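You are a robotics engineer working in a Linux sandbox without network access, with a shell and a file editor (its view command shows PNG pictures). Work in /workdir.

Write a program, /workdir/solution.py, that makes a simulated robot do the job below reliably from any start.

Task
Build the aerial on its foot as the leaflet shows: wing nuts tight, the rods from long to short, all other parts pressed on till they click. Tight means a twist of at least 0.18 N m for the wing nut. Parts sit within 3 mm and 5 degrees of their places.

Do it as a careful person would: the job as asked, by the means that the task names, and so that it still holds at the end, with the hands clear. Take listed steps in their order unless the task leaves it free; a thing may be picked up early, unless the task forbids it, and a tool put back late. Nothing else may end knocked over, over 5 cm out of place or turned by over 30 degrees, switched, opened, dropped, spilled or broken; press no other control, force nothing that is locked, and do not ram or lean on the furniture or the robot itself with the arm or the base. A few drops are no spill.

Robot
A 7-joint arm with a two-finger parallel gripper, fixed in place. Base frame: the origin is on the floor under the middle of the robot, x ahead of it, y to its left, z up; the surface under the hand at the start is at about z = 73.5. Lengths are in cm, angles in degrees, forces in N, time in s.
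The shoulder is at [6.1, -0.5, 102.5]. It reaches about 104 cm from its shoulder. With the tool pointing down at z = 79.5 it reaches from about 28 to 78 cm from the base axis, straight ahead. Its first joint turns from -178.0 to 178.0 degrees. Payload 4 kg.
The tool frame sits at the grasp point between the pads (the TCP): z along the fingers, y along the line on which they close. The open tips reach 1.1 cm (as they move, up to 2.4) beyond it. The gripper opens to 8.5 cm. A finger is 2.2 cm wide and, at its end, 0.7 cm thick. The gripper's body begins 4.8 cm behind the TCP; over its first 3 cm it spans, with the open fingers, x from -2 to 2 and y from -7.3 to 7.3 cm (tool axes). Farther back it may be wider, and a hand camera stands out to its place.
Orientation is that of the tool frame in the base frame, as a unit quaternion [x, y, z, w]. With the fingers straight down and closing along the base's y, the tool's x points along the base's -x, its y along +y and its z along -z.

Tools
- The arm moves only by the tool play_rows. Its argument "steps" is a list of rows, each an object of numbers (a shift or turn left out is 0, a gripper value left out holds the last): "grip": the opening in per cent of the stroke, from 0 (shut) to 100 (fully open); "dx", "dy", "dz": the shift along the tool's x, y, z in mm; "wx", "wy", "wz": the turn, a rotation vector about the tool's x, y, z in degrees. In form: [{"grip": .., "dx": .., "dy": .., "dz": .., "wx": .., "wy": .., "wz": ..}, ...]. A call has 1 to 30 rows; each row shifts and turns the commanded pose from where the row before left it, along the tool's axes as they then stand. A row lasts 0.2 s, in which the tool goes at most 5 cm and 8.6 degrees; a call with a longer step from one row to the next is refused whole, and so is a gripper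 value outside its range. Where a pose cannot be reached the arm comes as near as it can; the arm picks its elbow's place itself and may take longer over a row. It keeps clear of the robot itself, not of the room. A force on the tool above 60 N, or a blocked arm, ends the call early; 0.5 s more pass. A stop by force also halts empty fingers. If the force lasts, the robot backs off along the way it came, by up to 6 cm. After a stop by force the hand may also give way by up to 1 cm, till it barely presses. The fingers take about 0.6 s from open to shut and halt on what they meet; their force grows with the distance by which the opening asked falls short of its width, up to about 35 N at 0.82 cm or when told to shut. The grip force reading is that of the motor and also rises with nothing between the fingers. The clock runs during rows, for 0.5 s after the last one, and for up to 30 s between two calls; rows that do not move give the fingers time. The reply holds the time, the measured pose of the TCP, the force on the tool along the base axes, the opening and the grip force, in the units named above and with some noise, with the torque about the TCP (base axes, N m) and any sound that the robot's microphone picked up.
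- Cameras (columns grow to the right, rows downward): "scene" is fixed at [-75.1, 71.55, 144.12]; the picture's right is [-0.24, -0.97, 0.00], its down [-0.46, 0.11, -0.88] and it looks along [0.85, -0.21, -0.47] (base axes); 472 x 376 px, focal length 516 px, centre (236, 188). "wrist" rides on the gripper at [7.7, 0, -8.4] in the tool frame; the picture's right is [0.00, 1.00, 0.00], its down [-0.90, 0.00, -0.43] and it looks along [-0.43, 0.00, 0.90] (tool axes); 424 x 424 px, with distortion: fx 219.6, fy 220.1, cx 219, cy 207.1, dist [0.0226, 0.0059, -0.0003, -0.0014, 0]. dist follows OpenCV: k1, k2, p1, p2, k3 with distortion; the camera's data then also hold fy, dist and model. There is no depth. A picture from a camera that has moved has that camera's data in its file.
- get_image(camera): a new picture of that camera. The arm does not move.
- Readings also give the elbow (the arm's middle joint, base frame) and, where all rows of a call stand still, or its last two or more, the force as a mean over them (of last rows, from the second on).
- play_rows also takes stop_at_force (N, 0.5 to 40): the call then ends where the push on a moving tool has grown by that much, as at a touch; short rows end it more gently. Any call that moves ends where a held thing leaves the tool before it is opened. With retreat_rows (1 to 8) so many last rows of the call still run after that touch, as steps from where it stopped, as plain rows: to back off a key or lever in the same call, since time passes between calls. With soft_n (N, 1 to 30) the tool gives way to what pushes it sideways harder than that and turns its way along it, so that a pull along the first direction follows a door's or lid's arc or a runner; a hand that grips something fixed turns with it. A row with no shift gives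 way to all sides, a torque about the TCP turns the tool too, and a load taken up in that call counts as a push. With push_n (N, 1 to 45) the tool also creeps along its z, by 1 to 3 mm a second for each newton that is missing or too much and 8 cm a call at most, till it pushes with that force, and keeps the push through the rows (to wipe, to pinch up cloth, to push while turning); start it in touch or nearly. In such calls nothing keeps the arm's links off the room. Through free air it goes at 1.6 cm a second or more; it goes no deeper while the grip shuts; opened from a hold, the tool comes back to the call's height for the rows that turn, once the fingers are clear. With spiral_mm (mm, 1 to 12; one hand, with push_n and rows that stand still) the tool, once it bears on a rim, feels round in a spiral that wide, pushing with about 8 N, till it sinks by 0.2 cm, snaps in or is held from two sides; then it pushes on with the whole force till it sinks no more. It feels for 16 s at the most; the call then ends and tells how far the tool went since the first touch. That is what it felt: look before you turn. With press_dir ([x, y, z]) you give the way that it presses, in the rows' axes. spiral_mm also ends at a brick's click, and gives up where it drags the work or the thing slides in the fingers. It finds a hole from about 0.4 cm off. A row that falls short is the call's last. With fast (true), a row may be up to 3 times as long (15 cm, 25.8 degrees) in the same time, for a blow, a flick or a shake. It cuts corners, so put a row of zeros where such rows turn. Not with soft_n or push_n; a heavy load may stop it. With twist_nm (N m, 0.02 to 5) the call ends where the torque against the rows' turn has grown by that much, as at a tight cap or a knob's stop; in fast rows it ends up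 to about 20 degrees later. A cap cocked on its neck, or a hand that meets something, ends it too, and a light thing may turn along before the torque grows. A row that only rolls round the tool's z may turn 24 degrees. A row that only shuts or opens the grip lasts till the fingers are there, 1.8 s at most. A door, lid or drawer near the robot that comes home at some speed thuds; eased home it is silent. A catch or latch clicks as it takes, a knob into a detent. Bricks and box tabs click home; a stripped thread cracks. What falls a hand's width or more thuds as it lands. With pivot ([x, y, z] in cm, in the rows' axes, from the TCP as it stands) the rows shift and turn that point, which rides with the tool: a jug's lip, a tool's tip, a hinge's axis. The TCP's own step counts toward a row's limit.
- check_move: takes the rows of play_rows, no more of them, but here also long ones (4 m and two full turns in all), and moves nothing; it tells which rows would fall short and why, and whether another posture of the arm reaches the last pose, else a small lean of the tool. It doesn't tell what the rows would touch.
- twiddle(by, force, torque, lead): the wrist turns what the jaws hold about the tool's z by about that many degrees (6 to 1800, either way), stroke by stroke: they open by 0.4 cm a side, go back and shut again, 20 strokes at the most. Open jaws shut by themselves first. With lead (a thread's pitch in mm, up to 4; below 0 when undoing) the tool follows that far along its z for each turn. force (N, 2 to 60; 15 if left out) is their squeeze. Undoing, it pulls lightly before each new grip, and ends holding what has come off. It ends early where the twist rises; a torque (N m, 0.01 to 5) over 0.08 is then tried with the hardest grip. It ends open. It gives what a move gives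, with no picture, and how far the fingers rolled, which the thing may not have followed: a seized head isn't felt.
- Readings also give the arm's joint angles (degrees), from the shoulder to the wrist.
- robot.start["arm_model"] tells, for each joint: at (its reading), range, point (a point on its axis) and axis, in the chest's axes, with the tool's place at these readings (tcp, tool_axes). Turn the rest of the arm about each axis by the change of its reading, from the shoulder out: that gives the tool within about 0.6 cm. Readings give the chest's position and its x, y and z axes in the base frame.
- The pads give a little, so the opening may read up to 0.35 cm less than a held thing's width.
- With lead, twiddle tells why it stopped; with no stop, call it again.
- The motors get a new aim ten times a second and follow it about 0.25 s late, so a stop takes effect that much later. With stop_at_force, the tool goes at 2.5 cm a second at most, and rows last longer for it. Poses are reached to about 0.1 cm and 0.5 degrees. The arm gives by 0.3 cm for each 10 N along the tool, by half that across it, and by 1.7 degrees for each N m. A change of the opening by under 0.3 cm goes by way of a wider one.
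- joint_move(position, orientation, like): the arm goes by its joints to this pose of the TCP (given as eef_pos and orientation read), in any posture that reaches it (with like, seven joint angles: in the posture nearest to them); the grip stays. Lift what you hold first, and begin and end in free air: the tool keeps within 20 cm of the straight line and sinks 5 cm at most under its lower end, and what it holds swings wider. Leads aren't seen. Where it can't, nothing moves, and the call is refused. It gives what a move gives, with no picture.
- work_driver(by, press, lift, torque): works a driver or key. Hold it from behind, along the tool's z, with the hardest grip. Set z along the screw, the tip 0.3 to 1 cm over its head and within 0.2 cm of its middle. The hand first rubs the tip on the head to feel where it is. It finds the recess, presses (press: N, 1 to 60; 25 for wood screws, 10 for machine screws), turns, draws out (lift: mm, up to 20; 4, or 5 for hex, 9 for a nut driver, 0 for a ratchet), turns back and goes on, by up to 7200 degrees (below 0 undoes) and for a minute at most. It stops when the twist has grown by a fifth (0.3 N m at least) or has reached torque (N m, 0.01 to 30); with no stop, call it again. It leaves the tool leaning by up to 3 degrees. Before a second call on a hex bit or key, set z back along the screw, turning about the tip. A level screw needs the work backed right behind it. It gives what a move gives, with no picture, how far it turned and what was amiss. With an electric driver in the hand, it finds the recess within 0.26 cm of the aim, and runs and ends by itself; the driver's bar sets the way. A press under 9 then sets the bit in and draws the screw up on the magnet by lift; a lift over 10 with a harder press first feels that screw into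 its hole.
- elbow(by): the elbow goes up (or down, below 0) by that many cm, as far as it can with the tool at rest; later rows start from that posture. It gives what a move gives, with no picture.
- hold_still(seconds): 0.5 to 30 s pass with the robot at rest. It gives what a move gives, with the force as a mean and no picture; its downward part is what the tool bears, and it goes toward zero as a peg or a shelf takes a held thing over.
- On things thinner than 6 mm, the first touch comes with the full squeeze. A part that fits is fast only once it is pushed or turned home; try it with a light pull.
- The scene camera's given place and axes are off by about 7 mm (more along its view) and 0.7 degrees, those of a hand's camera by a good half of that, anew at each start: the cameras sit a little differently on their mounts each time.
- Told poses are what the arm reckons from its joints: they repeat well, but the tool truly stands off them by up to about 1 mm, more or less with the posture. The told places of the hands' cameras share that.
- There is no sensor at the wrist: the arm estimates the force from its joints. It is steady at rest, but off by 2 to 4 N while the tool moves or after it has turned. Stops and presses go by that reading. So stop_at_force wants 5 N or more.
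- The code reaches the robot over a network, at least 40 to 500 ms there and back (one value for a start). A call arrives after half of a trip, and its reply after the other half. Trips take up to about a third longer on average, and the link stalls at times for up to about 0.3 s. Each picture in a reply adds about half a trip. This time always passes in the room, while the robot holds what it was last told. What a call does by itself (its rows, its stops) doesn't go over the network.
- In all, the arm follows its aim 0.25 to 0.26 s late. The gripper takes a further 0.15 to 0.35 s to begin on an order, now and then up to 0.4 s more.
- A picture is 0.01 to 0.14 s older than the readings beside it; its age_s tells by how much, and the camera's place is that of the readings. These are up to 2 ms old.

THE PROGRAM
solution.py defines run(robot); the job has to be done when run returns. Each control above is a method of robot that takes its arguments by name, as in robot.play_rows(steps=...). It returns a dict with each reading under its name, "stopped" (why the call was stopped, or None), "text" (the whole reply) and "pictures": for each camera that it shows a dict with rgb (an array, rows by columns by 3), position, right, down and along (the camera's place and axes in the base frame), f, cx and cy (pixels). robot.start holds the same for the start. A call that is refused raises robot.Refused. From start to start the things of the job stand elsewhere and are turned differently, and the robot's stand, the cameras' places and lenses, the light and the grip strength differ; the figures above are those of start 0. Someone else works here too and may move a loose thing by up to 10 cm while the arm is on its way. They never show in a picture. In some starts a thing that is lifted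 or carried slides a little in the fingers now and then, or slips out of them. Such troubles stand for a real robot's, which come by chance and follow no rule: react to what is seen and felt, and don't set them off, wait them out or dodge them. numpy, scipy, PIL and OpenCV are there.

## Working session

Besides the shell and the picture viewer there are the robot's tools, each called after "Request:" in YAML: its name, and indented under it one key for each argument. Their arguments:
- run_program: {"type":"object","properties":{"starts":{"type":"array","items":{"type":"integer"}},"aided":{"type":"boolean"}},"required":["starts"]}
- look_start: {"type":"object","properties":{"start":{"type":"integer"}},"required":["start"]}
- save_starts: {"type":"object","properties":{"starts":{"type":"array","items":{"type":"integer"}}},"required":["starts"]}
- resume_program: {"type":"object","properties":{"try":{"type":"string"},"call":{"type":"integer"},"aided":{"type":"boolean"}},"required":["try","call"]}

Start 0 reads:
time: 0.0
eef_pos: [48.34, 24.36, 104.69]
orientation: [-0.001, 1.0, 0.0, 0.0]
contact_force: [0.0, 0.0, 0.0]
torque: [0.0, 0.0, 0.0]
width: 8.53
gripper_force: 0.1
joint angles: [14.8, 27.2, -25.0, 73.4, 11.3, 81.8, 141.1]
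elbow: [24.49, 4.29, 139.98]
chest position: [0.01, 0.01, 102.47]
chest axes: [[1.0, 0.0004, 0.0], [-0.0004, 1.0, 0.0], [0.0, 0.0, 1.0]]
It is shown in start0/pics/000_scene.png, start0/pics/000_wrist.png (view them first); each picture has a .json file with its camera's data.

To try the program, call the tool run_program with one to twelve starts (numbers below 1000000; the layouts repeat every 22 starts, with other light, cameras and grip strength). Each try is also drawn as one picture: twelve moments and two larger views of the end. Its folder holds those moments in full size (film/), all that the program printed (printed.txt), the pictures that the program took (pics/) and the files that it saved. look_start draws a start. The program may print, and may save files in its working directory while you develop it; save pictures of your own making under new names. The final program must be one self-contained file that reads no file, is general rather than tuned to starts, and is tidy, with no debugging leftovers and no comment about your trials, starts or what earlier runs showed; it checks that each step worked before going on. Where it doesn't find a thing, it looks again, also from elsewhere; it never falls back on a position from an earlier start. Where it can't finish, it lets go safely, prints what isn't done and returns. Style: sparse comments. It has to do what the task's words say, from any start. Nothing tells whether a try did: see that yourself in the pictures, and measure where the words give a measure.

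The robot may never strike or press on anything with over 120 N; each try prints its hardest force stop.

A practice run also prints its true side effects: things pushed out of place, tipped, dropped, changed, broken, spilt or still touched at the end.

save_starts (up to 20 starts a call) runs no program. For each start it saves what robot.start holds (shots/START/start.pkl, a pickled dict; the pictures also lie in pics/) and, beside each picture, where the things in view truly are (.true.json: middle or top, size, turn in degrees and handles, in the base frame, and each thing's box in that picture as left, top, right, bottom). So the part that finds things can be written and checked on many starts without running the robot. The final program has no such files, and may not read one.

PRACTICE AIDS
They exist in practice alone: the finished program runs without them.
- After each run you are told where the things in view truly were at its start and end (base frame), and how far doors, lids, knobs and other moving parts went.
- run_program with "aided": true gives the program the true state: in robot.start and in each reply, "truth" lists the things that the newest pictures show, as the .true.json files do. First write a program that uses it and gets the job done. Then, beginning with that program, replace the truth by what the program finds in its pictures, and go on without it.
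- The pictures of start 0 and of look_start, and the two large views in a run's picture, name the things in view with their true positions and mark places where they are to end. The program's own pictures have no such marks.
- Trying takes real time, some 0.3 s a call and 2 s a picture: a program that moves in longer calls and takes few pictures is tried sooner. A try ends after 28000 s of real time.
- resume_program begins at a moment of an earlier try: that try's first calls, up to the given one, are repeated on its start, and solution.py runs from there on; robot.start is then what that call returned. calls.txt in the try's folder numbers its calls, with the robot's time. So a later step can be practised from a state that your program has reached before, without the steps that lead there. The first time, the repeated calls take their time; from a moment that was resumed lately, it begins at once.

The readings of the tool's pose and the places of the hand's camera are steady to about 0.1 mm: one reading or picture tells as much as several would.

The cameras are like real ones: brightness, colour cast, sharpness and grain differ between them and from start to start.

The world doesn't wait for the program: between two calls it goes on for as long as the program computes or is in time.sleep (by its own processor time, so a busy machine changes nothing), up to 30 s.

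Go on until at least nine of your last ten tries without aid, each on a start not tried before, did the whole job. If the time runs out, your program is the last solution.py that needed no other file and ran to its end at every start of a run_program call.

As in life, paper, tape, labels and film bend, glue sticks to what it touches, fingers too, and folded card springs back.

```bash
cd /workdir; ls -laR . | head -50; cat start0/pics/*.json; nproc; free -g; python3 -V
```

```text
.:
total 16
drwxr-xr-x  4 agent agent 4096 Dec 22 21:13 .
drwxr-xr-x 22 root  root  4096 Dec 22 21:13 ..
drwxr-xr-x  2 agent agent 4096 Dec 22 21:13 pics
drwxr-xr-x  3 agent agent 4096 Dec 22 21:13 start0

./pics:
total 8
drwxr-xr-x 2 agent agent 4096 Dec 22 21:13 .
drwxr-xr-x 4 agent agent 4096 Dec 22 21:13 ..

./start0:
total 12
drwxr-xr-x 3 agent agent 4096 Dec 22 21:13 .
drwxr-xr-x 4 agent agent 4096 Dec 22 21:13 ..
drwxr-xr-x 2 agent agent 4096 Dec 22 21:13 pics

./start0/pics:
total 608
drwxr-xr-x 2 agent agent   4096 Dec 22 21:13 .
drwxr-xr-x 3 agent agent   4096 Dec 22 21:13 ..
-rw-r--r-- 1 agent agent    197 Jan  1  1970 000_scene.json
-rw-r--r-- 1 agent agent 306905 Jan  1  1970 000_scene.png
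-rw-r--r-- 1 agent agent    268 Jan  1  1970 000_wrist.json
-rw-r--r-- 1 agent agent 295880 Jan  1  1970 000_wrist.png
{"position": [-75.1, 71.55, 144.12], "right": [-0.2425, -0.9702, 0.0], "down": [-0.4591, 0.1147, -0.8809], "along": [0.8546, -0.2136, -0.4732], "f": 516.5, "cx": 236.0, "cy": 188.0, "age_s": 0.118}{"position": [40.66, 24.31, 113.19], "right": [-0.0023, 1.0, -0.0], "down": [0.903, 0.0021, 0.4297], "along": [0.4297, 0.0009, -0.903], "f": 219.6, "cx": 219.0, "cy": 207.1, "fy": 220.1, "dist": [0.0226, 0.0059, -0.0003, -0.0014, 0], "model": "radial", "age_s": 0.104}2
               total        used        free      shared  buff/cache   available
Mem:               3           0           3           0           0           3
Swap:              0           0           0
Python 3.13.15
```

View /workdir/start0/pics/000_scene.png

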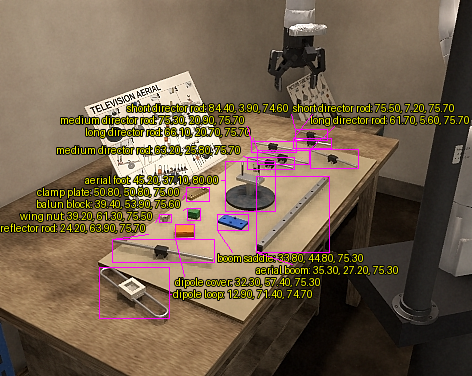

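View /workdir/start0/pics/000_wrist.png

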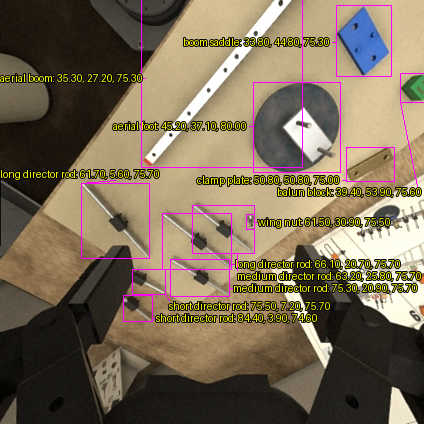

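Request:
save_starts:
  starts: [0,1,2,3,4,5,6,7,8,9,10,11,12,13,14,15,16,17,18,19]

```text
shots/0: start.pkl, pics/000_scene.true.json, pics/000_wrist.true.json
shots/1: start.pkl, pics/000_scene.true.json, pics/000_wrist.true.json
shots/2: start.pkl, pics/000_scene.true.json, pics/000_wrist.true.json
shots/3: start.pkl, pics/000_scene.true.json, pics/000_wrist.true.json
shots/4: start.pkl, pics/000_scene.true.json, pics/000_wrist.true.json
shots/5: start.pkl, pics/000_scene.true.json, pics/000_wrist.true.json
shots/6: start.pkl, pics/000_scene.true.json, pics/000_wrist.true.json
shots/7: start.pkl, pics/000_scene.true.json, pics/000_wrist.true.json
shots/8: start.pkl, pics/000_scene.true.json, pics/000_wrist.true.json
shots/9: start.pkl, pics/000_scene.true.json, pics/000_wrist.true.json
shots/10: start.pkl, pics/000_scene.true.json, pics/000_wrist.true.json
shots/11: start.pkl, pics/000_scene.true.json, pics/000_wrist.true.json
shots/12: start.pkl, pics/000_scene.true.json, pics/000_wrist.true.json
shots/13: start.pkl, pics/000_scene.true.json, pics/000_wrist.true.json
shots/14: start.pkl, pics/000_scene.true.json, pics/000_wrist.true.json
shots/15: start.pkl, pics/000_scene.true.json, pics/000_wrist.true.json
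shots/16: start.pkl, pics/000_scene.true.json, pics/000_wrist.true.json
shots/17: start.pkl, pics/000_scene.true.json, pics/000_wrist.true.json
shots/18: start.pkl, pics/000_scene.true.json, pics/000_wrist.true.json
shots/19: start.pkl, pics/000_scene.true.json, pics/000_wrist.true.json
```

```bash
cd /workdir; ls -R shots | head -30; cat shots/0/pics/*.true.json; python3 -c "
import pickle
d=pickle.load(open('shots/0/start.pkl','rb'))
for k,v in d.items():
    if k!='pictures': print(k,':',v)
for k,v in d['pictures'].items(): print(k,{a:(b if a!='rgb' else b.shape) for a,b in v.items()})
"; pip list 2>/dev/null
```

```text
shots:
0
1
10
11
12
13
14
15
16
17
18
19
2
3
4
5
6
7
8
9

shots/0:
pics
start.pkl

shots/0/pics:
000_scene.json
000_scene.png
000_scene.true.json
{"time_s": 0.0, "things": [{"name": "aerial foot", "centre": [45.2, 37.1, 80.0], "size": [13.4, 13.4, 10.9], "yaw": -45.0, "tilt": 0, "foot_top_z": [74.6, 85.5], "box": [225, 161, 275, 211]}, {"name": "boom saddle", "centre": [33.8, 44.8, 75.3], "size": [3.6, 7.0, 1.5], "yaw": -45.0, "tilt": 0, "foot_top_z": [74.6, 76.1], "box": [217, 214, 248, 230]}, {"name": "aerial boom", "centre": [35.3, 27.2, 75.3], "size": [42.0, 1.5, 1.5], "yaw": -45.0, "tilt": 0, "foot_top_z": [74.6, 76.1], "box": [256, 176, 329, 252]}, {"name": "clamp plate", "centre": [50.8, 50.8, 75.0], "size": [2.2, 7.0, 0.9], "yaw": -146.0, "tilt": 0, "foot_top_z": [74.6, 75.5], "box": [186, 187, 209, 201]}, {"name": "wing nut", "centre": [39.2, 61.3, 75.5], "size": [3.0, 1.5, 1.8], "yaw": 92.0, "tilt": 0, "foot_top_z": [74.6, 76.4], "box": [159, 214, 171, 222]}, {"name": "wing nut", "centre": [61.5, 30.9, 75.5], "size": [3.0, 1.5, 1.8], "yaw": -167.0, "tilt": 0, "foot_top_z": [74.6, 76.4]}, {"name": "reflector rod", "centre": [24.2, 63.9, 75.7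], "size": [1.8, 25.0, 2.2], "yaw": -32.0, "tilt": 0, "foot_top_z": [74.6, 76.8], "box": [112, 239, 214, 262]}, {"name": "dipole loop", "centre": [12.9, 71.4, 74.7], "size": [3.6, 21.4, 2.5], "yaw": 122.0, "tilt": 0, "foot_top_z": [73.5, 76.0], "box": [99, 267, 169, 318]}, {"name": "balun block", "centre": [39.4, 53.9, 75.6], "size": [1.9, 2.9, 2.0], "yaw": 143.0, "tilt": 0, "foot_top_z": [74.6, 76.6], "box": [187, 208, 200, 220]}, {"name": "dipole cover", "centre": [32.3, 57.4, 75.3], "size": [3.6, 4.6, 1.5], "yaw": 169.0, "tilt": 0, "foot_top_z": [74.6, 76.1], "box": [175, 224, 194, 238]}, {"name": "long director rod", "centre": [61.7, 5.6, 75.7], "size": [1.8, 18.0, 2.2], "yaw": -60.0, "tilt": 0, "foot_top_z": [74.6, 76.8], "box": [310, 149, 358, 168]}, {"name": "long director rod", "centre": [66.1, 20.7, 75.7], "size": [1.8, 18.0, 2.2], "yaw": -45.0, "tilt": 0, "foot_top_z": [74.6, 76.8], "box": [257, 150, 309, 164]}, {"name": "medium director rod", "centre": [63.2, 25.8, 75.7], "size": [1.8, 15.5, 2.2], "yaw": 138.0, "tilt": 0, "foot_top_z": [74.6, 76.8], "box": [247, 157, 294, 169]}, {"name": "medium director rod", "centre": [75.3, 20.9, 75.7], "size": [1.8, 15.5, 2.2], "yaw": 141.0, "tilt": 0, "foot_top_z": [74.6, 76.8], "box": [251, 141, 296, 152]}, {"name": "short director rod", "centre": [75.5, 7.2, 75.7], "size": [1.8, 13.0, 2.2], "yaw": 142.0, "tilt": 0, "foot_top_z": [74.6, 76.8], "box": [293, 138, 331, 148]}, {"name": "short director rod", "centre": [84.4, 3.9, 74.6], "size": [1.8, 13.0, 2.2], "yaw": 126.0, "tilt": 0, "foot_top_z": [73.5, 75.7], "box": [295, 129, 327, 140]}]}{"time_s": 0.0, "things": [{"name": "aerial foot", "centre": [45.2, 37.1, 80.0], "size": [13.4, 13.4, 10.9], "yaw": -45.0, "tilt": 0, "foot_top_z": [74.6, 85.5], "box": [253, 82, 340, 172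]}, {"name": "boom saddle", "centre": [33.8, 44.8, 75.3], "size": [3.6, 7.0, 1.5], "yaw": -45.0, "tilt": 0, "foot_top_z": [74.6, 76.1], "box": [336, 5, 391, 76]}, {"name": "aerial boom", "centre": [35.3, 27.2, 75.3], "size": [42.0, 1.5, 1.5], "yaw": -45.0, "tilt": 0, "foot_top_z": [74.6, 76.1], "box": [141, -13, 302, 167]}, {"name": "clamp plate", "centre": [50.8, 50.8, 75.0], "size": [2.2, 7.0, 0.9], "yaw": -146.0, "tilt": 0, "foot_top_z": [74.6, 75.5], "box": [346, 147, 394, 181]}, {"name": "wing nut", "centre": [39.2, 61.3, 75.5], "size": [3.0, 1.5, 1.8], "yaw": 92.0, "tilt": 0, "foot_top_z": [74.6, 76.4]}, {"name": "wing nut", "centre": [61.5, 30.9, 75.5], "size": [3.0, 1.5, 1.8], "yaw": -167.0, "tilt": 0, "foot_top_z": [74.6, 76.4], "box": [246, 214, 254, 229]}, {"name": "reflector rod", "centre": [24.2, 63.9, 75.7], "size": [1.8, 25.0, 2.2], "yaw": -32.0, "tilt": 0, "foot_top_z": [74.6, 76.8]}, {"name": "dipole loop", "centre": [12.9, 71.4, 74.7], "size": [3.6, 21.4, 2.5], "yaw": 122.0, "tilt": 0, "foot_top_z": [73.5, 76.0]}, {"name": "balun block", "centre": [39.4, 53.9, 75.6], "size": [1.9, 2.9, 2.0], "yaw": 143.0, "tilt": 0, "foot_top_z": [74.6, 76.6], "box": [400, 73, 435, 102]}, {"name": "dipole cover", "centre": [32.3, 57.4, 75.3], "size": [3.6, 4.6, 1.5], "yaw": 169.0, "tilt": 0, "foot_top_z": [74.6, 76.1]}, {"name": "long director rod", "centre": [61.7, 5.6, 75.7], "size": [1.8, 18.0, 2.2], "yaw": -60.0, "tilt": 0, "foot_top_z": [74.6, 76.8], "box": [81, 183, 149, 258]}, {"name": "long director rod", "centre": [66.1, 20.7, 75.7], "size": [1.8, 18.0, 2.2], "yaw": -45.0, "tilt": 0, "foot_top_z": [74.6, 76.8], "box": [162, 213, 231, 269]}, {"name": "medium director rod", "centre": [63.2, 25.8, 75.7], "size": [1.8, 15.5, 2.2], "yaw": 138.0, "tilt": 0, "foot_top_z":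 [74.6, 76.8], "box": [192, 205, 254, 253]}, {"name": "medium director rod", "centre": [75.3, 20.9, 75.7], "size": [1.8, 15.5, 2.2], "yaw": 141.0, "tilt": 0, "foot_top_z": [74.6, 76.8], "box": [170, 259, 229, 296]}, {"name": "short director rod", "centre": [75.5, 7.2, 75.7], "size": [1.8, 13.0, 2.2], "yaw": 142.0, "tilt": 0, "foot_top_z": [74.6, 76.8], "box": [132, 269, 165, 294]}, {"name": "short director rod", "centre": [84.4, 3.9, 74.6], "size": [1.8, 13.0, 2.2], "yaw": 126.0, "tilt": 0, "foot_top_z": [73.5, 75.7], "box": [123, 295, 152, 321]}]}stopped : None
text : time: 0.0
eef_pos: [48.34, 24.36, 104.69]
orientation: [-0.001, 1.0, 0.0, 0.0]
contact_force: [0.0, 0.0, 0.0]
torque: [0.0, 0.0, 0.0]
width: 8.53
gripper_force: 0.1
joint angles: [14.8, 27.2, -25.0, 73.4, 11.3, 81.8, 141.1]
elbow: [24.49, 4.29, 139.98]
chest position: [0.01, 0.01, 102.47]
chest axes: [[1.0, 0.0004, 0.0], [-0.0004, 1.0, 0.0], [0.0, 0.0, 1.0]]
time : 0.0
eef_pos : [48.34, 24.36, 104.69]
orientation : [-0.001, 1.0, 0.0, 0.0]
contact_force : [0.0, 0.0, 0.0]
torque : [0.0, 0.0, 0.0]
width : 8.53
gripper_force : 0.1
joint angles : [14.8, 27.2, -25.0, 73.4, 11.3, 81.8, 141.1]
elbow : [24.49, 4.29, 139.98]
chest position : [0.01, 0.01, 102.47]
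chest axes : [[1.0, 0.0004, 0.0], [-0.0004, 1.0, 0.0], [0.0, 0.0, 1.0]]
arm_model : {'at': [14.76, 27.23, -24.98, 73.37, 11.26, 81.78, 141.13], 'range': [[-175.0, 175.0], [-126.0, 126.0], [-175.0, 175.0], [2.0, 145.0], [-175.0, 175.0], [-117.0, 117.0], [-175.0, 175.0]], 'point': [[6.0, 0.0, -12.84], [6.14, -0.52, 0.0], [15.61, 1.32, 18.71], [24.54, 4.27, 37.54], [40.21, 17.72, 34.68], [48.36, 24.32, 33.17], [48.35, 24.33, 16.42]], 'axis': [[0.0, 0.0, 1.0], [-0.2549, 0.967, 0.0], [-0.4425, -0.1166, -0.8892], [-0.5941, 0.7808, 0.1933], [-0.7703, -0.6215, 0.1429], [-0.628, 0.7783, -0.0001], [-0.0002, -0.0001, 1.0]], 'slides': [False, False, False, False, False, False, False], 'tcp': [48.36, 24.33, 2.22], 'tool_axes': [[-1.0, -0.0006, -0.0002], [-0.0006, 1.0, 0.0001], [0.0002, 0.0001, -1.0]]}
scene {'position': array([-75.1 ,  71.55, 144.12]), 'right': array([-0.2425, -0.9702,  0.    ]), 'down': array([-0.4591,  0.1147, -0.8809]), 'along': array([ 0.8546, -0.2136, -0.4732]), 'f': 516.5, 'cx': 236.0, 'cy': 188.0, 'age_s': 0.118, 'rgb': (376, 472, 3)}
wrist {'position': array([ 40.66,  24.31, 113.19]), 'right': array([-0.0023,  1.    , -0.    ]), 'down': array([0.903 , 0.0021, 0.4297]), 'along': array([ 4.297e-01,  9.000e-04, -9.030e-01]), 'f': 219.6, 'cx': 219.0, 'cy': 207.1, 'fy': 220.1, 'dist': array([ 0.0226,  0.0059, -0.0003, -0.0014,  0.    ]), 'model': 'radial', 'age_s': 0.104, 'rgb': (424, 424, 3)}
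```

```bash
cd /workdir; python3 -c "
import numpy, scipy, cv2, PIL; print(numpy.__version__, scipy.__version__, cv2.__version__, PIL.__version__)
import pkgutil; print([m.name for m in pkgutil.iter_modules() if 'site-packages' in str(m.module_finder)])
"; which gcc g++ cc clang; mkdir -p v; python3 -c "
import cv2, numpy as np
for cam in ['scene','wrist']:
  for b in range(2):
    ims=[cv2.imread(f'shots/{i}/pics/000_{cam}.png') for i in range(b*10,b*10+10)]
    ims+= [np.zeros_like(ims[0])]*2
    cv2.imwrite(f'v/{cam}{b}.png', np.vstack([np.hstack(ims[r*4:r*4+4]) for r in range(3)]))
im=cv2.imread('shots/0/pics/000_scene.png')
cv2.imwrite('v/s0.png',cv2.resize(im[60:330,70:370],None,fx=4,fy=4,interpolation=cv2.INTER_CUBIC))
"
```

```text
2.3.5 1.16.1 4.12.0 12.3.0
['OpenGL', 'PIL', 'absl', 'etils', 'fsspec', 'glfw', 'importlib_resources', 'mujoco', 'numpy', 'scipy', 'typing_extensions', 'zipp']which: no gcc in (/usr/local/sbin:/usr/local/bin:/usr/sbin:/usr/bin:/sbin:/bin)
which: no g++ in (/usr/local/sbin:/usr/local/bin:/usr/sbin:/usr/bin:/sbin:/bin)
which: no cc in (/usr/local/sbin:/usr/local/bin:/usr/sbin:/usr/bin:/sbin:/bin)
which: no clang in (/usr/local/sbin:/usr/local/bin:/usr/sbin:/usr/bin:/sbin:/bin)
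```

View /workdir/v/s0.png

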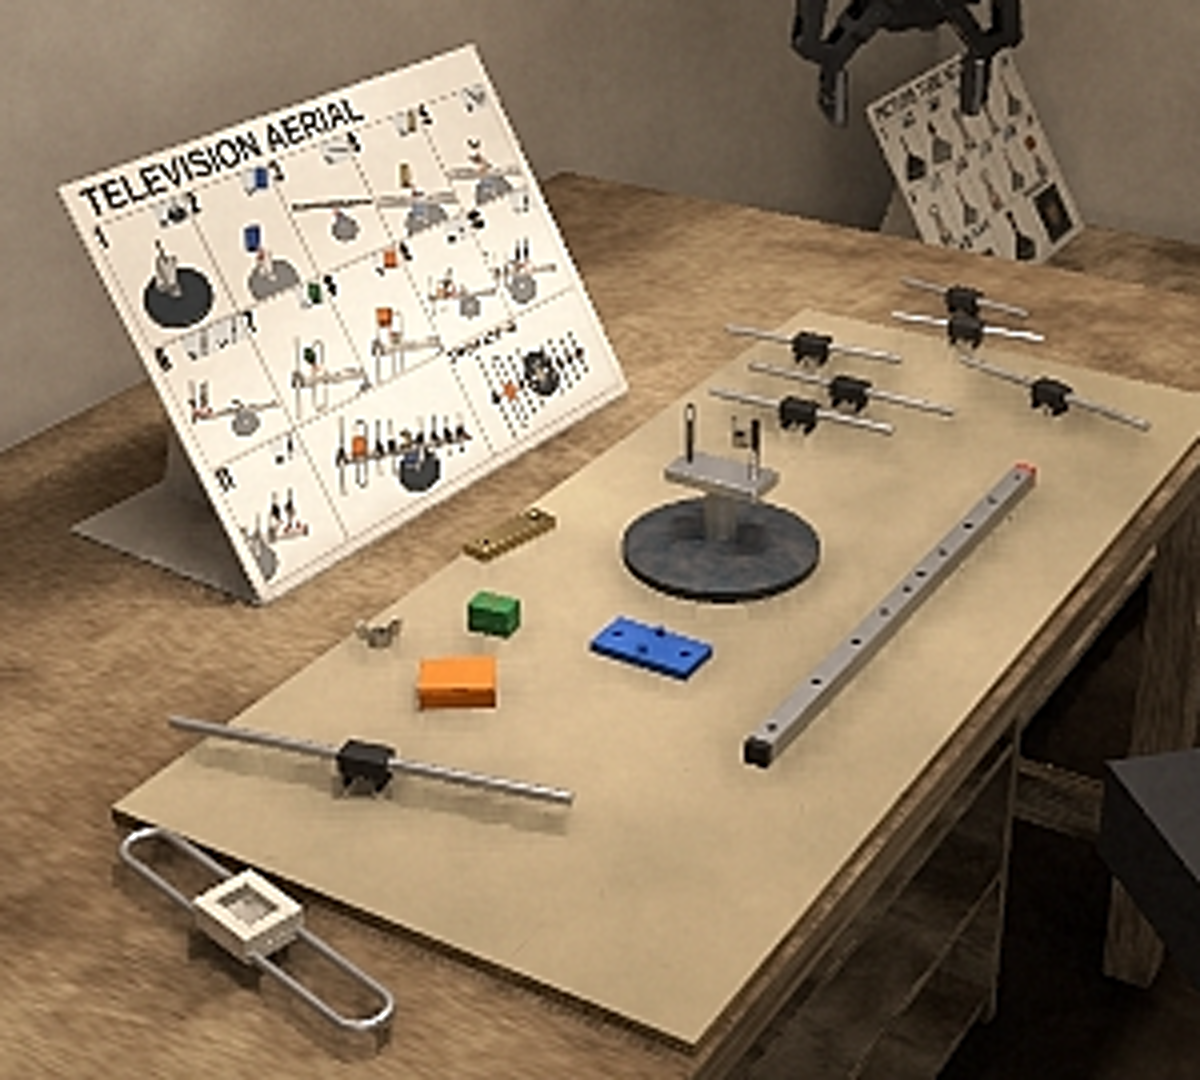

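View /workdir/v/scene0.png

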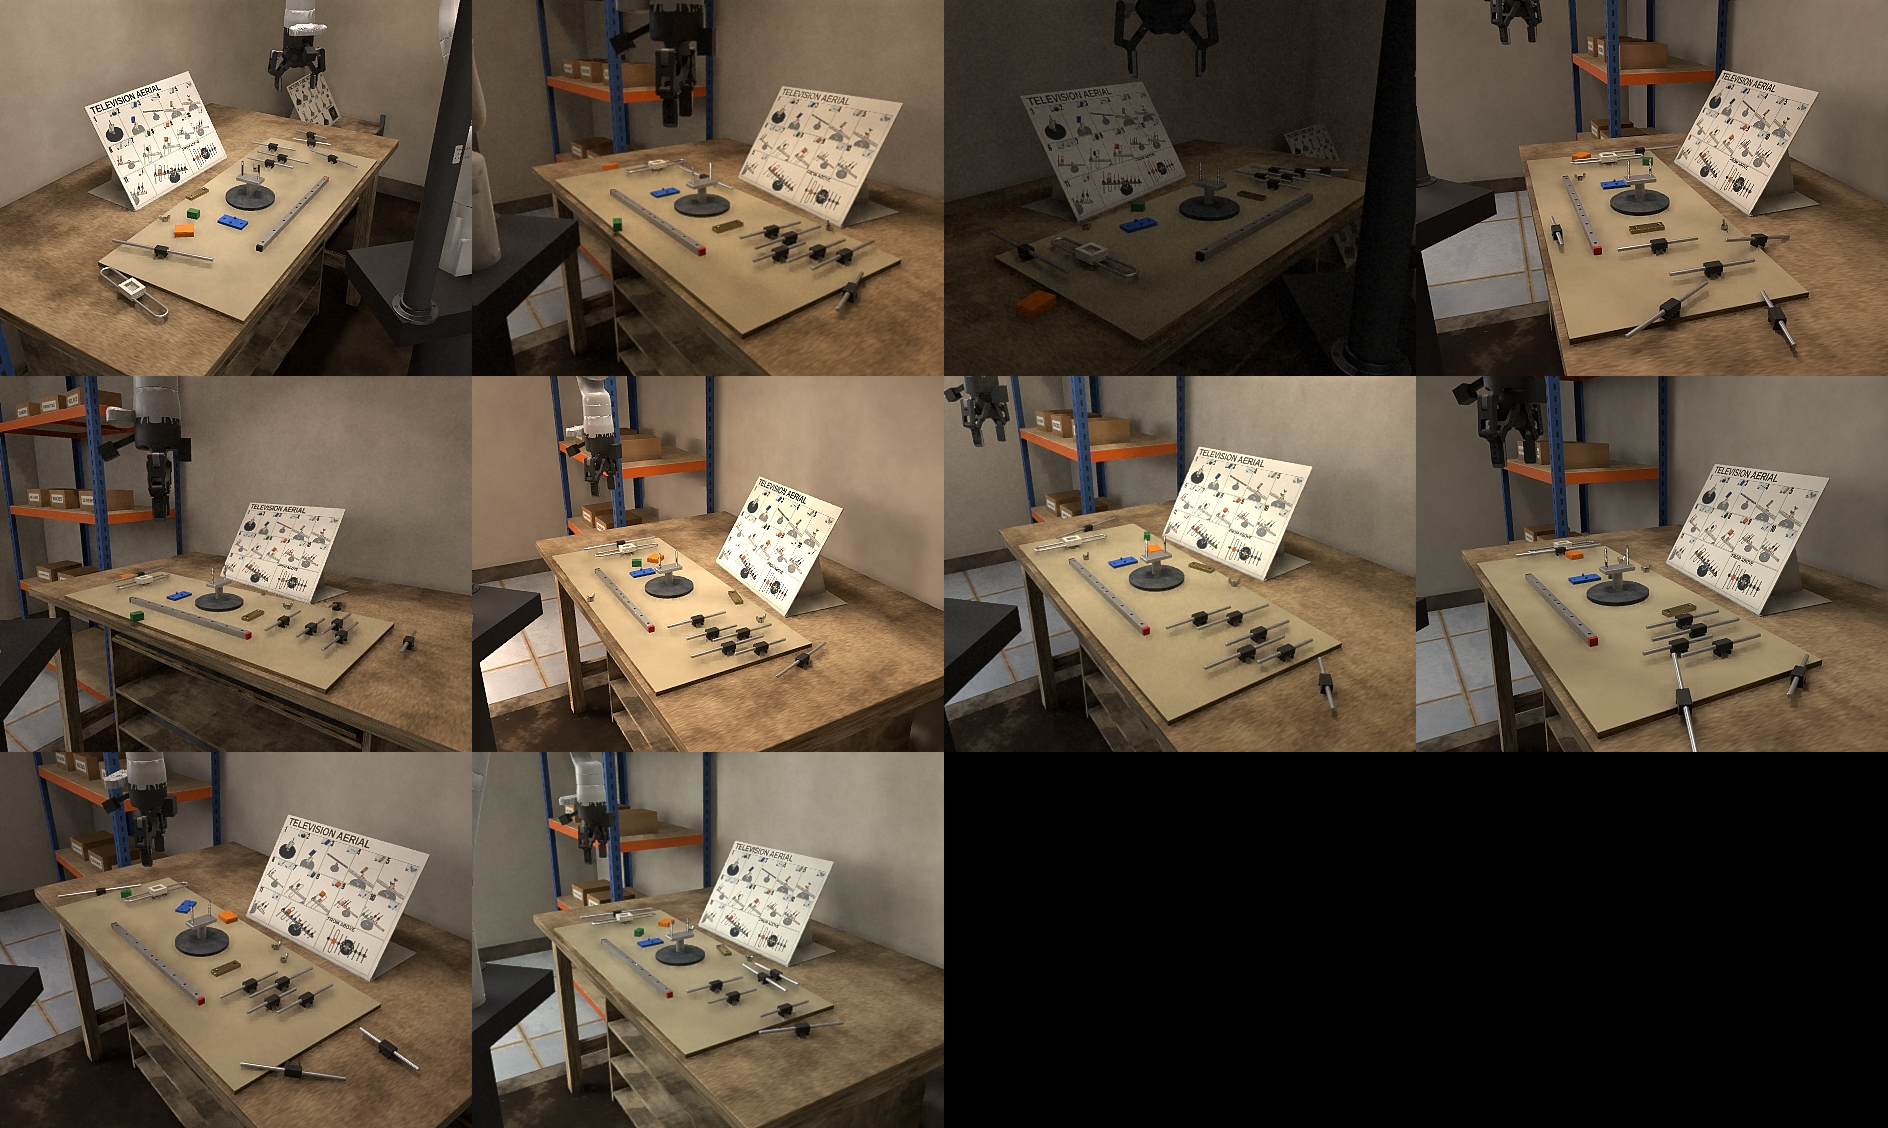

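View /workdir/v/wrist0.png

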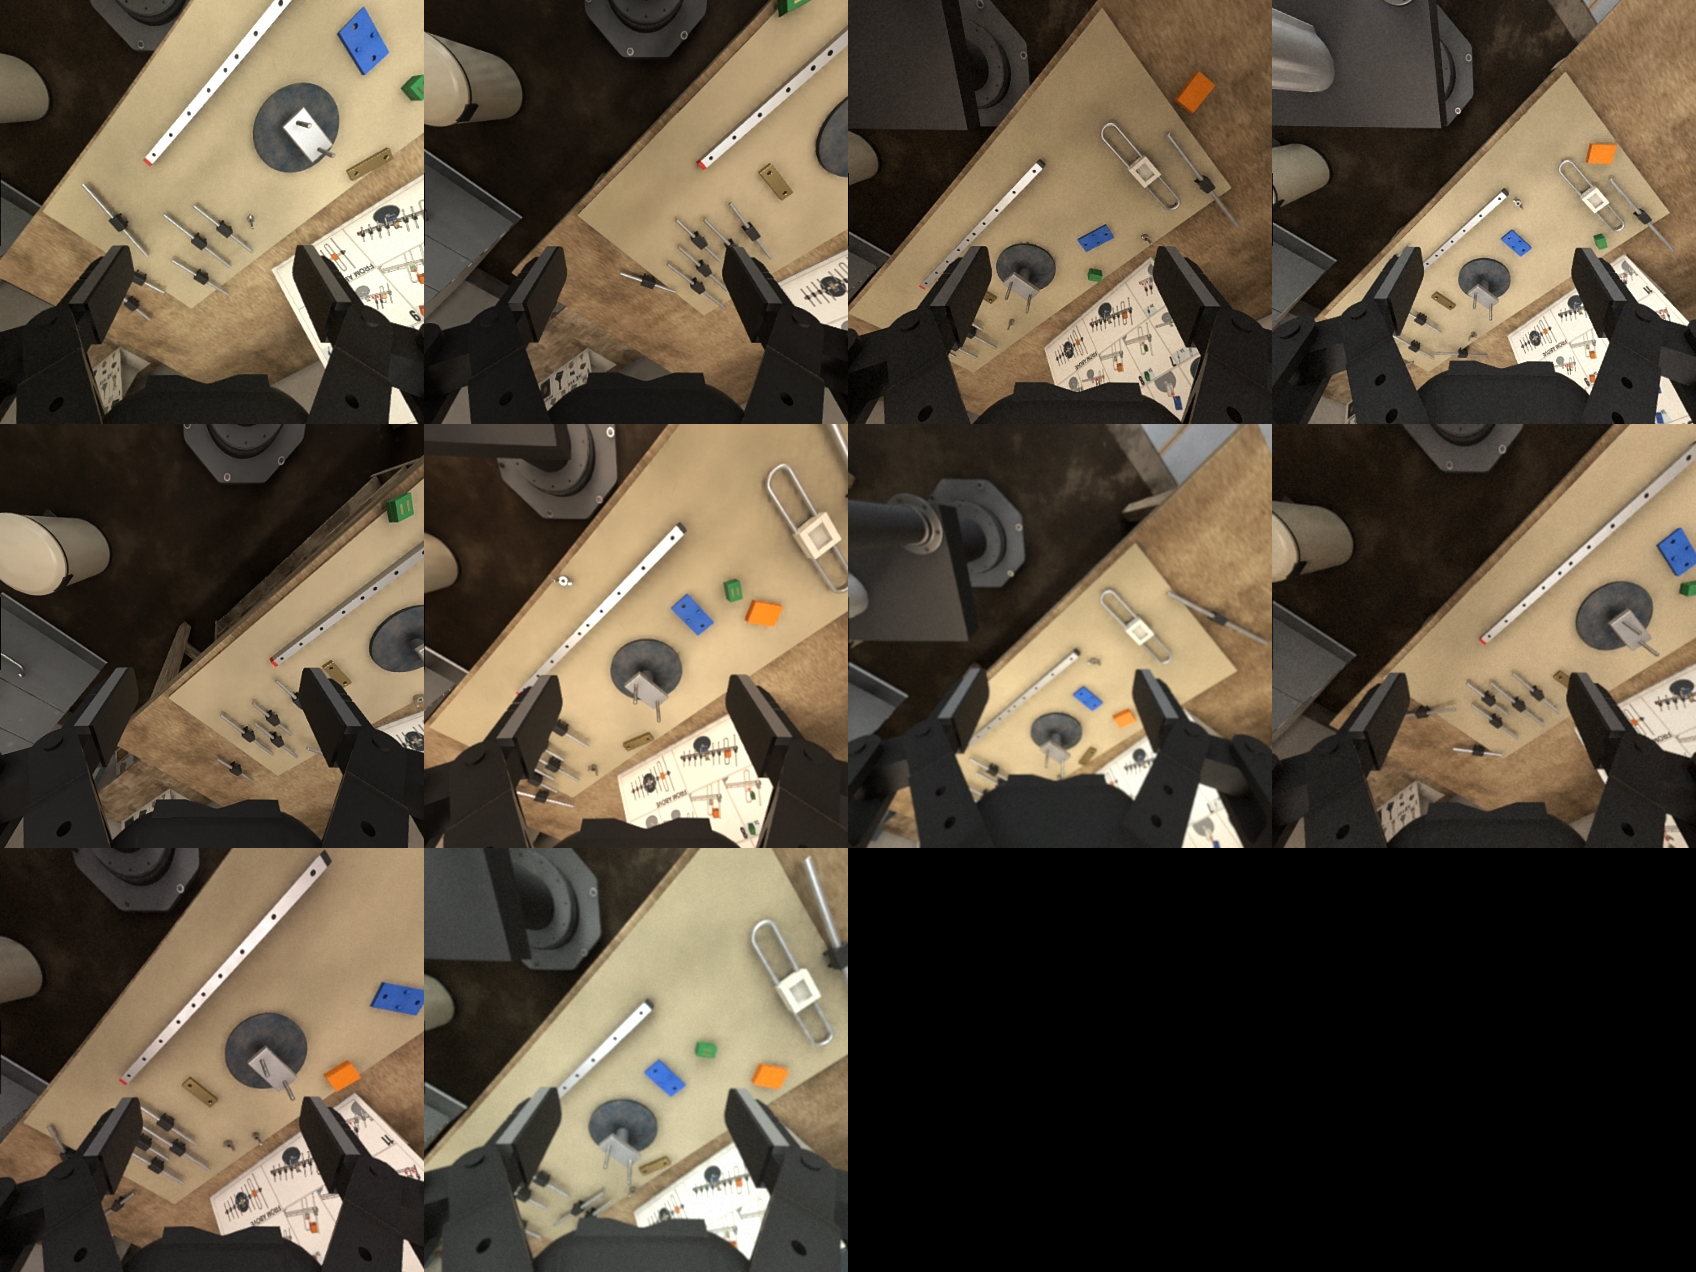

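Request:
save_starts:
  starts: [20,21,22,23,44,45]

```text
shots/20: start.pkl, pics/000_scene.true.json, pics/000_wrist.true.json
shots/21: start.pkl, pics/000_scene.true.json, pics/000_wrist.true.json
shots/22: start.pkl, pics/000_scene.true.json, pics/000_wrist.true.json
shots/23: start.pkl, pics/000_scene.true.json, pics/000_wrist.true.json
shots/44: start.pkl, pics/000_scene.true.json, pics/000_wrist.true.json
shots/45: start.pkl, pics/000_scene.true.json, pics/000_wrist.true.json
```

```bash
cd /workdir; cat > tab.py <<'E'
import json,pickle,numpy as np
from scipy.spatial.transform import Rotation as Ro
ab={'aerial foot':'F','boom saddle':'Sa','aerial boom':'B','clamp plate':'P','wing nut':'N','reflector rod':'R','dipole loop':'D','balun block':'Ba','dipole cover':'C','long director rod':'L','medium director rod':'M','short director rod':'S'}
sizes={}
for i in list(range(24))+[44,45]:
    d=pickle.load(open(f'shots/{i}/start.pkl','rb'))
    t=json.load(open(f'shots/{i}/pics/000_scene.true.json'))['things']
    w=d['pictures']['wrist']; R=Ro.from_quat(d['orientation']).as_matrix()
    print(i,d['eef_pos'],'chest',d['chest position'],'cam',np.round(R.T@(w['position']-d['eef_pos']),1),np.round(R.T@w['along'],2),w['f'],w['rgb'].shape, np.round(w['dist'][:2],2))
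    print('    ',' '.join(f"{ab.get(x['name'],x['name'])}({x['centre'][0]:.0f},{x['centre'][1]:.0f},{x['foot_top_z'][0]-t[0]['foot_top_z'][0] if k else x['foot_top_z'][0]:.1f},{x['yaw']:.0f}{',t%d'%x['tilt'] if x['tilt'] else ''})".replace(',0.0,',',') for k,x in enumerate(t)))
    for x in t: sizes.setdefault(x['name'],set()).add(tuple(x['size']))
print(sizes)
E
python3 tab.py
```

```text
0 [48.34, 24.36, 104.69] chest [0.01, 0.01, 102.47] cam [ 7.7 -0.  -8.5] [-0.43  0.    0.9 ] 219.6 (424, 424, 3) [0.02 0.01]
     F(45,37,74.6,-45) Sa(34,45,-45) B(35,27,-45) P(51,51,-146) N(39,61,92) N(62,31,-167) R(24,64,-32) D(13,71,-1.1,122) Ba(39,54,143) C(32,57,169) L(62,6,-60) L(66,21,-45) M(63,26,138) M(75,21,141) S(76,7,142) S(84,4,-1.1,126)
1 [45.93, -0.9, 102.57] chest [0.0, 0.0, 102.49] cam [ 7.7 -0.  -8.5] [-0.43 -0.    0.9 ] 219.6 (424, 424, 3) [0.02 0.01]
     F(43,33,74.6,-45) Sa(32,41,-45) B(33,23,-45) P(51,22,-45) N(72,25,103) R(40,52,47) D(23,63,138) Ba(28,17,-157) C(8,63,-1.1,176,t11) L(74,11,-43) L(64,16,-45) M(60,19,-50) M(69,11,-45) S(73,0,-1.1,156) S(62,10,-45) beige work board(40,30,-1.1,-45)
2 [19.12, 39.39, 106.97] chest [0.0, -0.01, 102.46] cam [ 7.7 -0.  -8.5] [-0.43  0.    0.9 ] 219.6 (424, 424, 3) [0.02 0.01]
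     F(46,30,74.6,-45) Sa(38,45,-147) B(36,20,-45) P(54,18,-45) N(38,56,54) N(65,24,145) R(26,65,-46) D(23,53,-45) Ba(48,45,166) C(11,60,-1.1,58) L(71,1,-45) L(67,13,-45) M(60,11,-45) M(72,8,-45) S(75,-8,-1.1,-6) S(66,6,-45)
3 [19.92, 31.97, 110.03] chest [-0.0, 0.0, 102.48] cam [ 7.7  0.  -8.5] [-0.43 -0.    0.9 ] 219.6 (424, 424, 3) [0.02 0.01]
     F(54,30,74.6,-45) Sa(42,37,-45) B(44,20,-45) P(61,18,-45) N(32,37,46) N(75,26,-60) R(34,64,136) D(30,53,-45) Ba(41,57,-66) C(21,53,-2) L(78,-6,-14) L(83,22,-2.3,-28,t13) M(68,11,-45) M(79,8,-45) S(92,1,-1.1,34) S(47,7,-133)
4 [45.07, -9.2, 103.52] chest [0.01, -0.0, 102.46] cam [ 7.7  0.  -8.5] [-0.43 -0.    0.9 ] 219.6 (424, 424, 3) [0.02 0.01]
     F(57,26,74.6,-45) Sa(46,34,-45) B(47,16,-45) P(65,15,-45) N(71,33,140) N(75,20,-173) R(31,57,-38) D(34,49,-45) Ba(36,16,-61) C(26,61,-1.1,-56) L(81,-2,-45) L(88,18,-2.3,143,t13) M(71,8,-45) M(83,4,-45) S(95,-5,-1.1,-42) S(76,3,-45)
5 [32.67, 32.4, 101.93] chest [0.0, -0.02, 102.48] cam [ 7.7 -0.  -8.5] [-0.43 -0.    0.9 ] 219.6 (424, 424, 3) [0.02 0.01]
     F(50,33,74.6,-45) Sa(39,41,-45) B(40,23,-45) P(69,31,30) N(33,20,79) N(78,20,-131) R(22,61,-45) D(27,56,-45) Ba(34,47,110) C(38,52,-10) L(74,5,-45) L(90,6,-1.1,153) M(64,15,-45) M(76,11,-45) S(81,6,-45) S(69,10,-45)
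6 [2.06, 42.17, 106.79] chest [-0.0, -0.0, 102.47] cam [ 7.6 -0.  -8.4] [-0.43 -0.    0.9 ] 219.6 (424, 424, 3) [0.02 0.01]
     F(43,40,74.6,-45) Sa(32,48,-45) B(33,30,-45) P(52,49,65) N(21,49,84) N(62,41,6) R(11,73,-1.1,155) D(13,57,-45) Ba(32,68,-165) C(38,57,34) L(67,12,-45) L(64,24,-45) M(57,22,-45) M(69,18,-45) S(74,13,-45) S(80,7,-1.1,-175)
7 [49.14, 9.83, 105.16] chest [0.0, -0.0, 102.47] cam [ 7.7  0.  -8.5] [-0.43 -0.    0.9 ] 219.6 (424, 424, 3) [0.02 0.01]
     F(57,33,74.6,-45) Sa(46,41,-45) B(47,23,-45) P(72,27,-39) N(49,58,60) N(58,51,38) R(29,61,-45) D(25,70,-1.1,-39) Ba(51,45,11) C(34,59,50) L(80,-5,-2.3,-158,t13) L(78,16,-45) M(75,20,135) M(83,11,-45) S(95,7,-1.1,169) S(76,10,-45)
8 [43.93, 29.69, 100.33] chest [-0.01, -0.02, 102.5] cam [ 7.7  0.  -8.5] [-0.43 -0.    0.9 ] 219.6 (424, 424, 3) [0.02 0.01]
     F(52,37,74.6,-44) Sa(43,56,-11) B(42,27,-44) P(60,26,-44) N(73,31,56) N(71,37,-139) R(14,64,-1.1,118) D(33,64,-44) Ba(24,61,-79) C(56,51,-141) L(76,-3,-1.8,-142,t86) L(73,21,-44) M(66,19,-44) M(78,16,-44) S(93,4,-1.1,-137) S(71,14,-44)
9 [21.8, 40.48, 100.46] chest [-0.01, 0.02, 102.46] cam [ 7.7  0.  -8.5] [-0.43 -0.    0.9 ] 219.6 (424, 424, 3) [0.02 0.01]
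     F(46,37,74.6,-45) Sa(35,44,-45) B(36,27,-45) P(57,43,-149) N(65,38,-39) R(16,66,129) D(20,62,-49) Ba(29,51,-7) C(34,62,169) L(71,25,43) L(82,4,-1.1,-64) M(60,18,-45) M(74,28,-132) S(77,10,-45) S(66,13,-45) beige work board(44,34,-1.1,-45)
10 [20.12, 41.39, 107.49] chest [-0.01, 0.01, 102.49] cam [ 7.7 -0.1 -8.5] [-0.43  0.    0.9 ] 219.6 (424, 424, 3) [0.02 0.01]
     F(46,37,74.6,-45) Sa(35,44,-45) B(36,27,-45) P(54,25,-45) N(48,51,66) N(39,14,12) R(13,71,-1.1,162) D(27,70,-42) Ba(46,57,-33) C(40,59,53) L(73,-1,-1.1,40) L(67,20,-45) M(60,18,-45) M(72,15,-45) S(85,8,-1.1,-1) S(66,13,-45)
11 [45.5, 26.5, 107.85] chest [0.01, 0.01, 102.49] cam [ 7.7 -0.  -8.5] [-0.43 -0.    0.9 ] 219.6 (424, 424, 3) [0.02 0.01]
     F(54,37,74.6,-45) Sa(42,44,-45) B(44,27,-45) P(66,3,-59) N(44,64,138) N(69,29,168) R(31,65,120) D(16,63,-1.2,133,t1) Ba(28,74,-1.1,35,t36) C(48,54,-29) L(78,8,-45) L(74,20,-45) M(68,18,-45) M(79,15,-45) S(91,6,-1.1,-168) S(73,13,-45)
12 [46.88, 27.5, 104.05] chest [-0.0, 0.01, 102.47] cam [ 7.7 -0.  -8.5] [-0.43  0.    0.9 ] 219.6 (424, 424, 3) [0.02 0.01]
     F(54,22,74.6,-45) Sa(42,30,-45) B(44,13,-45) P(61,11,-45) N(41,6,-63) N(85,-12,-1.1,12) R(24,53,-42) D(26,43,-51) Ba(16,52,-1.1,81) C(50,44,160) L(78,-6,-45) L(74,6,-45) M(68,4,-45) M(82,14,-137) S(92,1,24) S(73,-1,-45)
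13 [30.88, 34.01, 101.65] chest [0.02, -0.01, 102.48] cam [ 7.7  0.  -8.5] [-0.43 -0.    0.9 ] 219.6 (424, 424, 3) [0.02 0.01]
     F(50,33,74.6,-45) Sa(38,64,-47) B(36,16,135) P(55,22,129) N(39,59,-149) N(66,37,-29) R(22,61,-45) D(12,64,-1.1,-61) Ba(28,48,-45) C(43,54,-152) L(77,-7,-1.5,99,t174) L(71,16,-45) M(64,15,-45) M(76,11,-45) S(91,6,-1.1,-15) S(69,10,-45)
14 [26.2, 35.13, 102.67] chest [-0.01, 0.01, 102.47] cam [ 7.7 -0.  -8.5] [-0.43 -0.    0.9 ] 219.6 (424, 424, 3) [0.02 0.01]
     F(50,33,74.6,-45) Sa(54,47,44) B(40,23,-45) P(63,30,-46) N(26,26,-168) N(73,29,161) R(30,68,134) D(27,56,-45) Ba(22,68,-1.1,12) C(15,64,-1.1,29) L(74,5,-45) L(71,16,-45) M(64,15,-45) M(76,11,-45) S(84,-3,-1.1,-110) S(69,10,-45)
15 [15.5, 43.29, 106.03] chest [-0.0, 0.0, 102.49] cam [ 7.7  0.  -8.5] [-0.43 -0.    0.9 ] 219.6 (424, 424, 3) [0.02 0.01]
     F(54,30,74.6,-45) Sa(42,37,-45) B(44,20,-45) P(61,18,-45) N(53,45,42) N(74,22,-62) R(27,63,146) D(31,57,131) Ba(57,42,-136) C(41,49,-140) L(74,-7,15) L(83,20,138) M(68,11,-45) M(87,-6,-1.1,57) S(92,3,-1.1,84) S(73,6,-45)
16 [26.21, 37.82, 99.98] chest [0.02, -0.0, 102.48] cam [ 7.7 -0.  -8.5] [-0.43 -0.    0.9 ] 219.6 (424, 424, 3) [0.02 0.01]
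     F(54,30,74.6,-45) Sa(42,37,-45) B(44,20,-45) P(41,11,35) N(68,21,168) N(66,34,81) R(21,55,-30) D(30,53,-45) Ba(53,50,19) C(41,50,179) L(78,1,-45) L(74,13,-45) M(68,11,-45) M(91,-2,-1.1,111) S(82,10,-45) S(73,6,-45)
17 [34.47, 30.42, 101.2] chest [0.01, -0.0, 102.49] cam [ 7.7 -0.  -8.5] [-0.43 -0.    0.9 ] 219.6 (424, 424, 3) [0.02 0.01]
     F(49,3,74.6,-90) Sa(46,16,-90) B(35,3,-90) P(56,-11,-6) N(61,-11,124) N(37,-30,-51) R(54,46,-65) D(52,36,-94) Ba(31,15,-76) C(61,28,4) L(46,-34,-90) L(52,-23,-90) M(46,-20,-90) M(52,-31,-90) S(52,-38,-90) S(52,-47,-1.1,53)
18 [50.76, 2.83, 103.36] chest [0.01, -0.0, 102.48] cam [ 7.7  0.  -8.5] [-0.43  0.    0.9 ] 219.6 (424, 424, 3) [0.02 0.01]
     F(49,3,74.6,-90) Sa(46,16,-90) B(35,3,-90) P(46,-10,-90) N(63,25,86) N(58,-11,-101) R(53,42,97) D(49,36,-90) Ba(61,9,-61) C(61,18,-9) L(46,-34,-90) L(63,-5,-1) M(46,-20,-90) M(48,-30,-82) S(48,-46,-1.1,-2) S(55,-47,-1.1,-21)
19 [19.4, 41.67, 104.91] chest [0.01, -0.01, 102.47] cam [ 7.7  0.  -8.5] [-0.43 -0.    0.9 ] 219.6 (424, 424, 3) [0.02 0.01]
     F(32,44,74.6,-45) Sa(26,59,168) B(22,34,-45) P(66,25,-133) N(11,53,144) N(30,66,35) R(5,82,-1.1,141) D(21,74,132) Ba(8,40,-115) C(21,65,-168) L(56,15,-45) L(53,27,-45) M(46,25,-45) M(72,18,-1.1,125) S(66,9,-1.1,52) S(51,20,-45)
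20 [31.78, 33.23, 103.44] chest [-0.01, 0.02, 102.49] cam [ 7.7 -0.  -8.5] [-0.43  0.    0.9 ] 219.6 (424, 424, 3) [0.02 0.01]
     F(39,36,74.6,-44) Sa(28,44,-44) B(29,26,-44) P(55,30,157) N(23,57,-49) N(63,30,180) R(5,70,-1.1,88) D(35,58,-136) Ba(46,47,-65) C(18,63,78) L(64,8,-44) L(60,20,-44) M(53,18,-44) M(65,15,-44) S(66,-4,-1.1,-12,t180) S(76,5,-1.1,5)
21 [53.61, 9.34, 99.79] chest [0.01, -0.0, 102.48] cam [ 7.6 -0.  -8.5] [-0.43 -0.    0.9 ] 219.6 (424, 424, 3) [0.02 0.01]
     F(50,26,74.6,-45) Sa(40,50,-19) B(40,16,-45) P(58,15,-45) N(53,42,61) N(46,42,-130) R(21,44,-55) D(16,56,-1.4,143,t2) Ba(37,56,78) C(26,20,36) L(89,-1,-1.1,151) L(71,9,-45) M(64,8,-45) M(71,-12,-95) S(80,6,131) S(69,3,-45)
22 [35.87, 26.25, 108.45] chest [-0.0, -0.01, 102.5] cam [ 7.7 -0.  -8.5] [-0.43  0.    0.9 ] 219.6 (424, 424, 3) [0.02 0.01]
     F(45,37,74.6,-45) Sa(34,45,-45) B(35,27,-45) P(51,51,-146) N(39,61,92) N(62,31,-167) R(24,64,-32) D(13,71,-1.1,122) Ba(39,54,143) C(32,57,169) L(62,6,-60) L(66,21,-45) M(63,26,138) M(75,21,141) S(76,7,142) S(84,4,-1.1,126)
23 [45.5, 29.68, 105.25] chest [-0.0, -0.01, 102.49] cam [ 7.7  0.  -8.5] [-0.43  0.    0.9 ] 219.6 (424, 424, 3) [0.02 0.01]
     F(43,33,74.6,-45) Sa(32,41,-45) B(33,23,-45) P(51,22,-45) N(19,66,1) N(72,25,103) R(40,52,47) D(23,63,138) Ba(28,17,-157) C(8,63,-1.1,176,t11) L(74,11,-43) L(64,16,-45) M(60,19,-50) M(69,11,-45) S(73,0,-1.1,156) S(62,10,-45)
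44 [34.44, 29.1, 106.69] chest [-0.0, 0.0, 102.48] cam [ 7.7 -0.  -8.5] [-0.43 -0.    0.9 ] 219.6 (424, 424, 3) [0.02 0.01]
     F(45,37,74.6,-45) Sa(34,45,-45) B(35,27,-45) P(51,51,-146) N(39,61,92) N(62,31,-167) R(24,64,-32) D(13,71,-1.1,122) Ba(39,54,143) C(32,57,169) L(62,6,-60) L(66,21,-45) M(63,26,138) M(75,21,141) S(76,7,142) S(84,4,-1.1,126)
45 [40.18, 14.23, 110.22] chest [-0.0, 0.01, 102.46] cam [ 7.7  0.  -8.5] [-0.43 -0.    0.9 ] 219.6 (424, 424, 3) [0.02 0.01]
     F(43,33,74.6,-45) Sa(32,41,-45) B(33,23,-45) P(51,22,-45) N(19,66,1) N(72,25,103) R(40,52,47) D(23,63,138) Ba(28,17,-157) C(8,63,-1.1,176,t11) L(74,11,-43) L(64,16,-45) M(60,19,-50) M(69,11,-45) S(73,0,-1.1,156) S(62,10,-45)
{'aerial foot': {(13.4, 13.4, 10.9)}, 'boom saddle': {(3.6, 7.0, 1.5)}, 'aerial boom': {(42.0, 1.5, 1.5)}, 'clamp plate': {(2.2, 7.0, 0.9)}, 'wing nut': {(3.0, 1.5, 1.8)}, 'reflector rod': {(1.8, 25.0, 2.2)}, 'dipole loop': {(3.6, 21.4, 2.5)}, 'balun block': {(1.9, 2.9, 2.0)}, 'dipole cover': {(3.6, 4.6, 1.5)}, 'long director rod': {(1.8, 18.0, 2.2)}, 'medium director rod': {(1.8, 15.5, 2.2)}, 'short director rod': {(1.8, 13.0, 2.2)}, 'beige work board': {(86.0, 38.0, 1.1)}}
```

```bash
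cd /workdir; python3 -c "
import pickle,numpy as np
d=pickle.load(open('shots/0/start.pkl','rb'));c=d['pictures']['scene']
def ray(u,v): return c['along']+c['right']*(u-c['cx'])/c['f']+c['down']*(v-c['cy'])/c['f']
def hit(u,v,z):
    r=ray(u,v); return c['position']+r*(z-c['position'][2])/r[2]
a=hit(135.5,210.5,73.5);b=hit(226.75,157,73.5);print(a,b,np.linalg.norm(a-b))
e=(b-a)/np.linalg.norm(b-a)
for p,uv in((a,(84.5,107)),(b,(188.25,70.75))):
    r=ray(*uv); t=(p-c['position'])@e/(r@e); print(c['position']+t*r)
"
```

```text
[46.62569221 68.81355169 73.5       ] [73.84162525 37.42541466 73.5       ] 41.544219301163935
[57.93033744 78.61555005 99.44630172]
[84.98473403 47.08734847 99.54405832]
```

Request:
look_start:
  start: 13

```text
time: 0.0
eef_pos: [30.88, 34.01, 101.65]
orientation: [0.001, 1.0, 0.0, -0.001]
contact_force: [0.0, 0.0, 0.0]
torque: [0.0, 0.0, 0.0]
width: 8.53
gripper_force: 0.0
joint angles: [52.4, 17.2, -1.5, 91.5, 0.4, 71.4, 125.9]
elbow: [14.01, 9.5, 142.69]
chest position: [0.02, -0.01, 102.48]
chest axes: [[1.0, 0.0004, 0.0], [-0.0004, 1.0, 0.0], [0.0, 0.0, 1.0]]
pictures: runs/003_start13/pics/000_scene.png, runs/003_start13/pics/000_wrist.png
```

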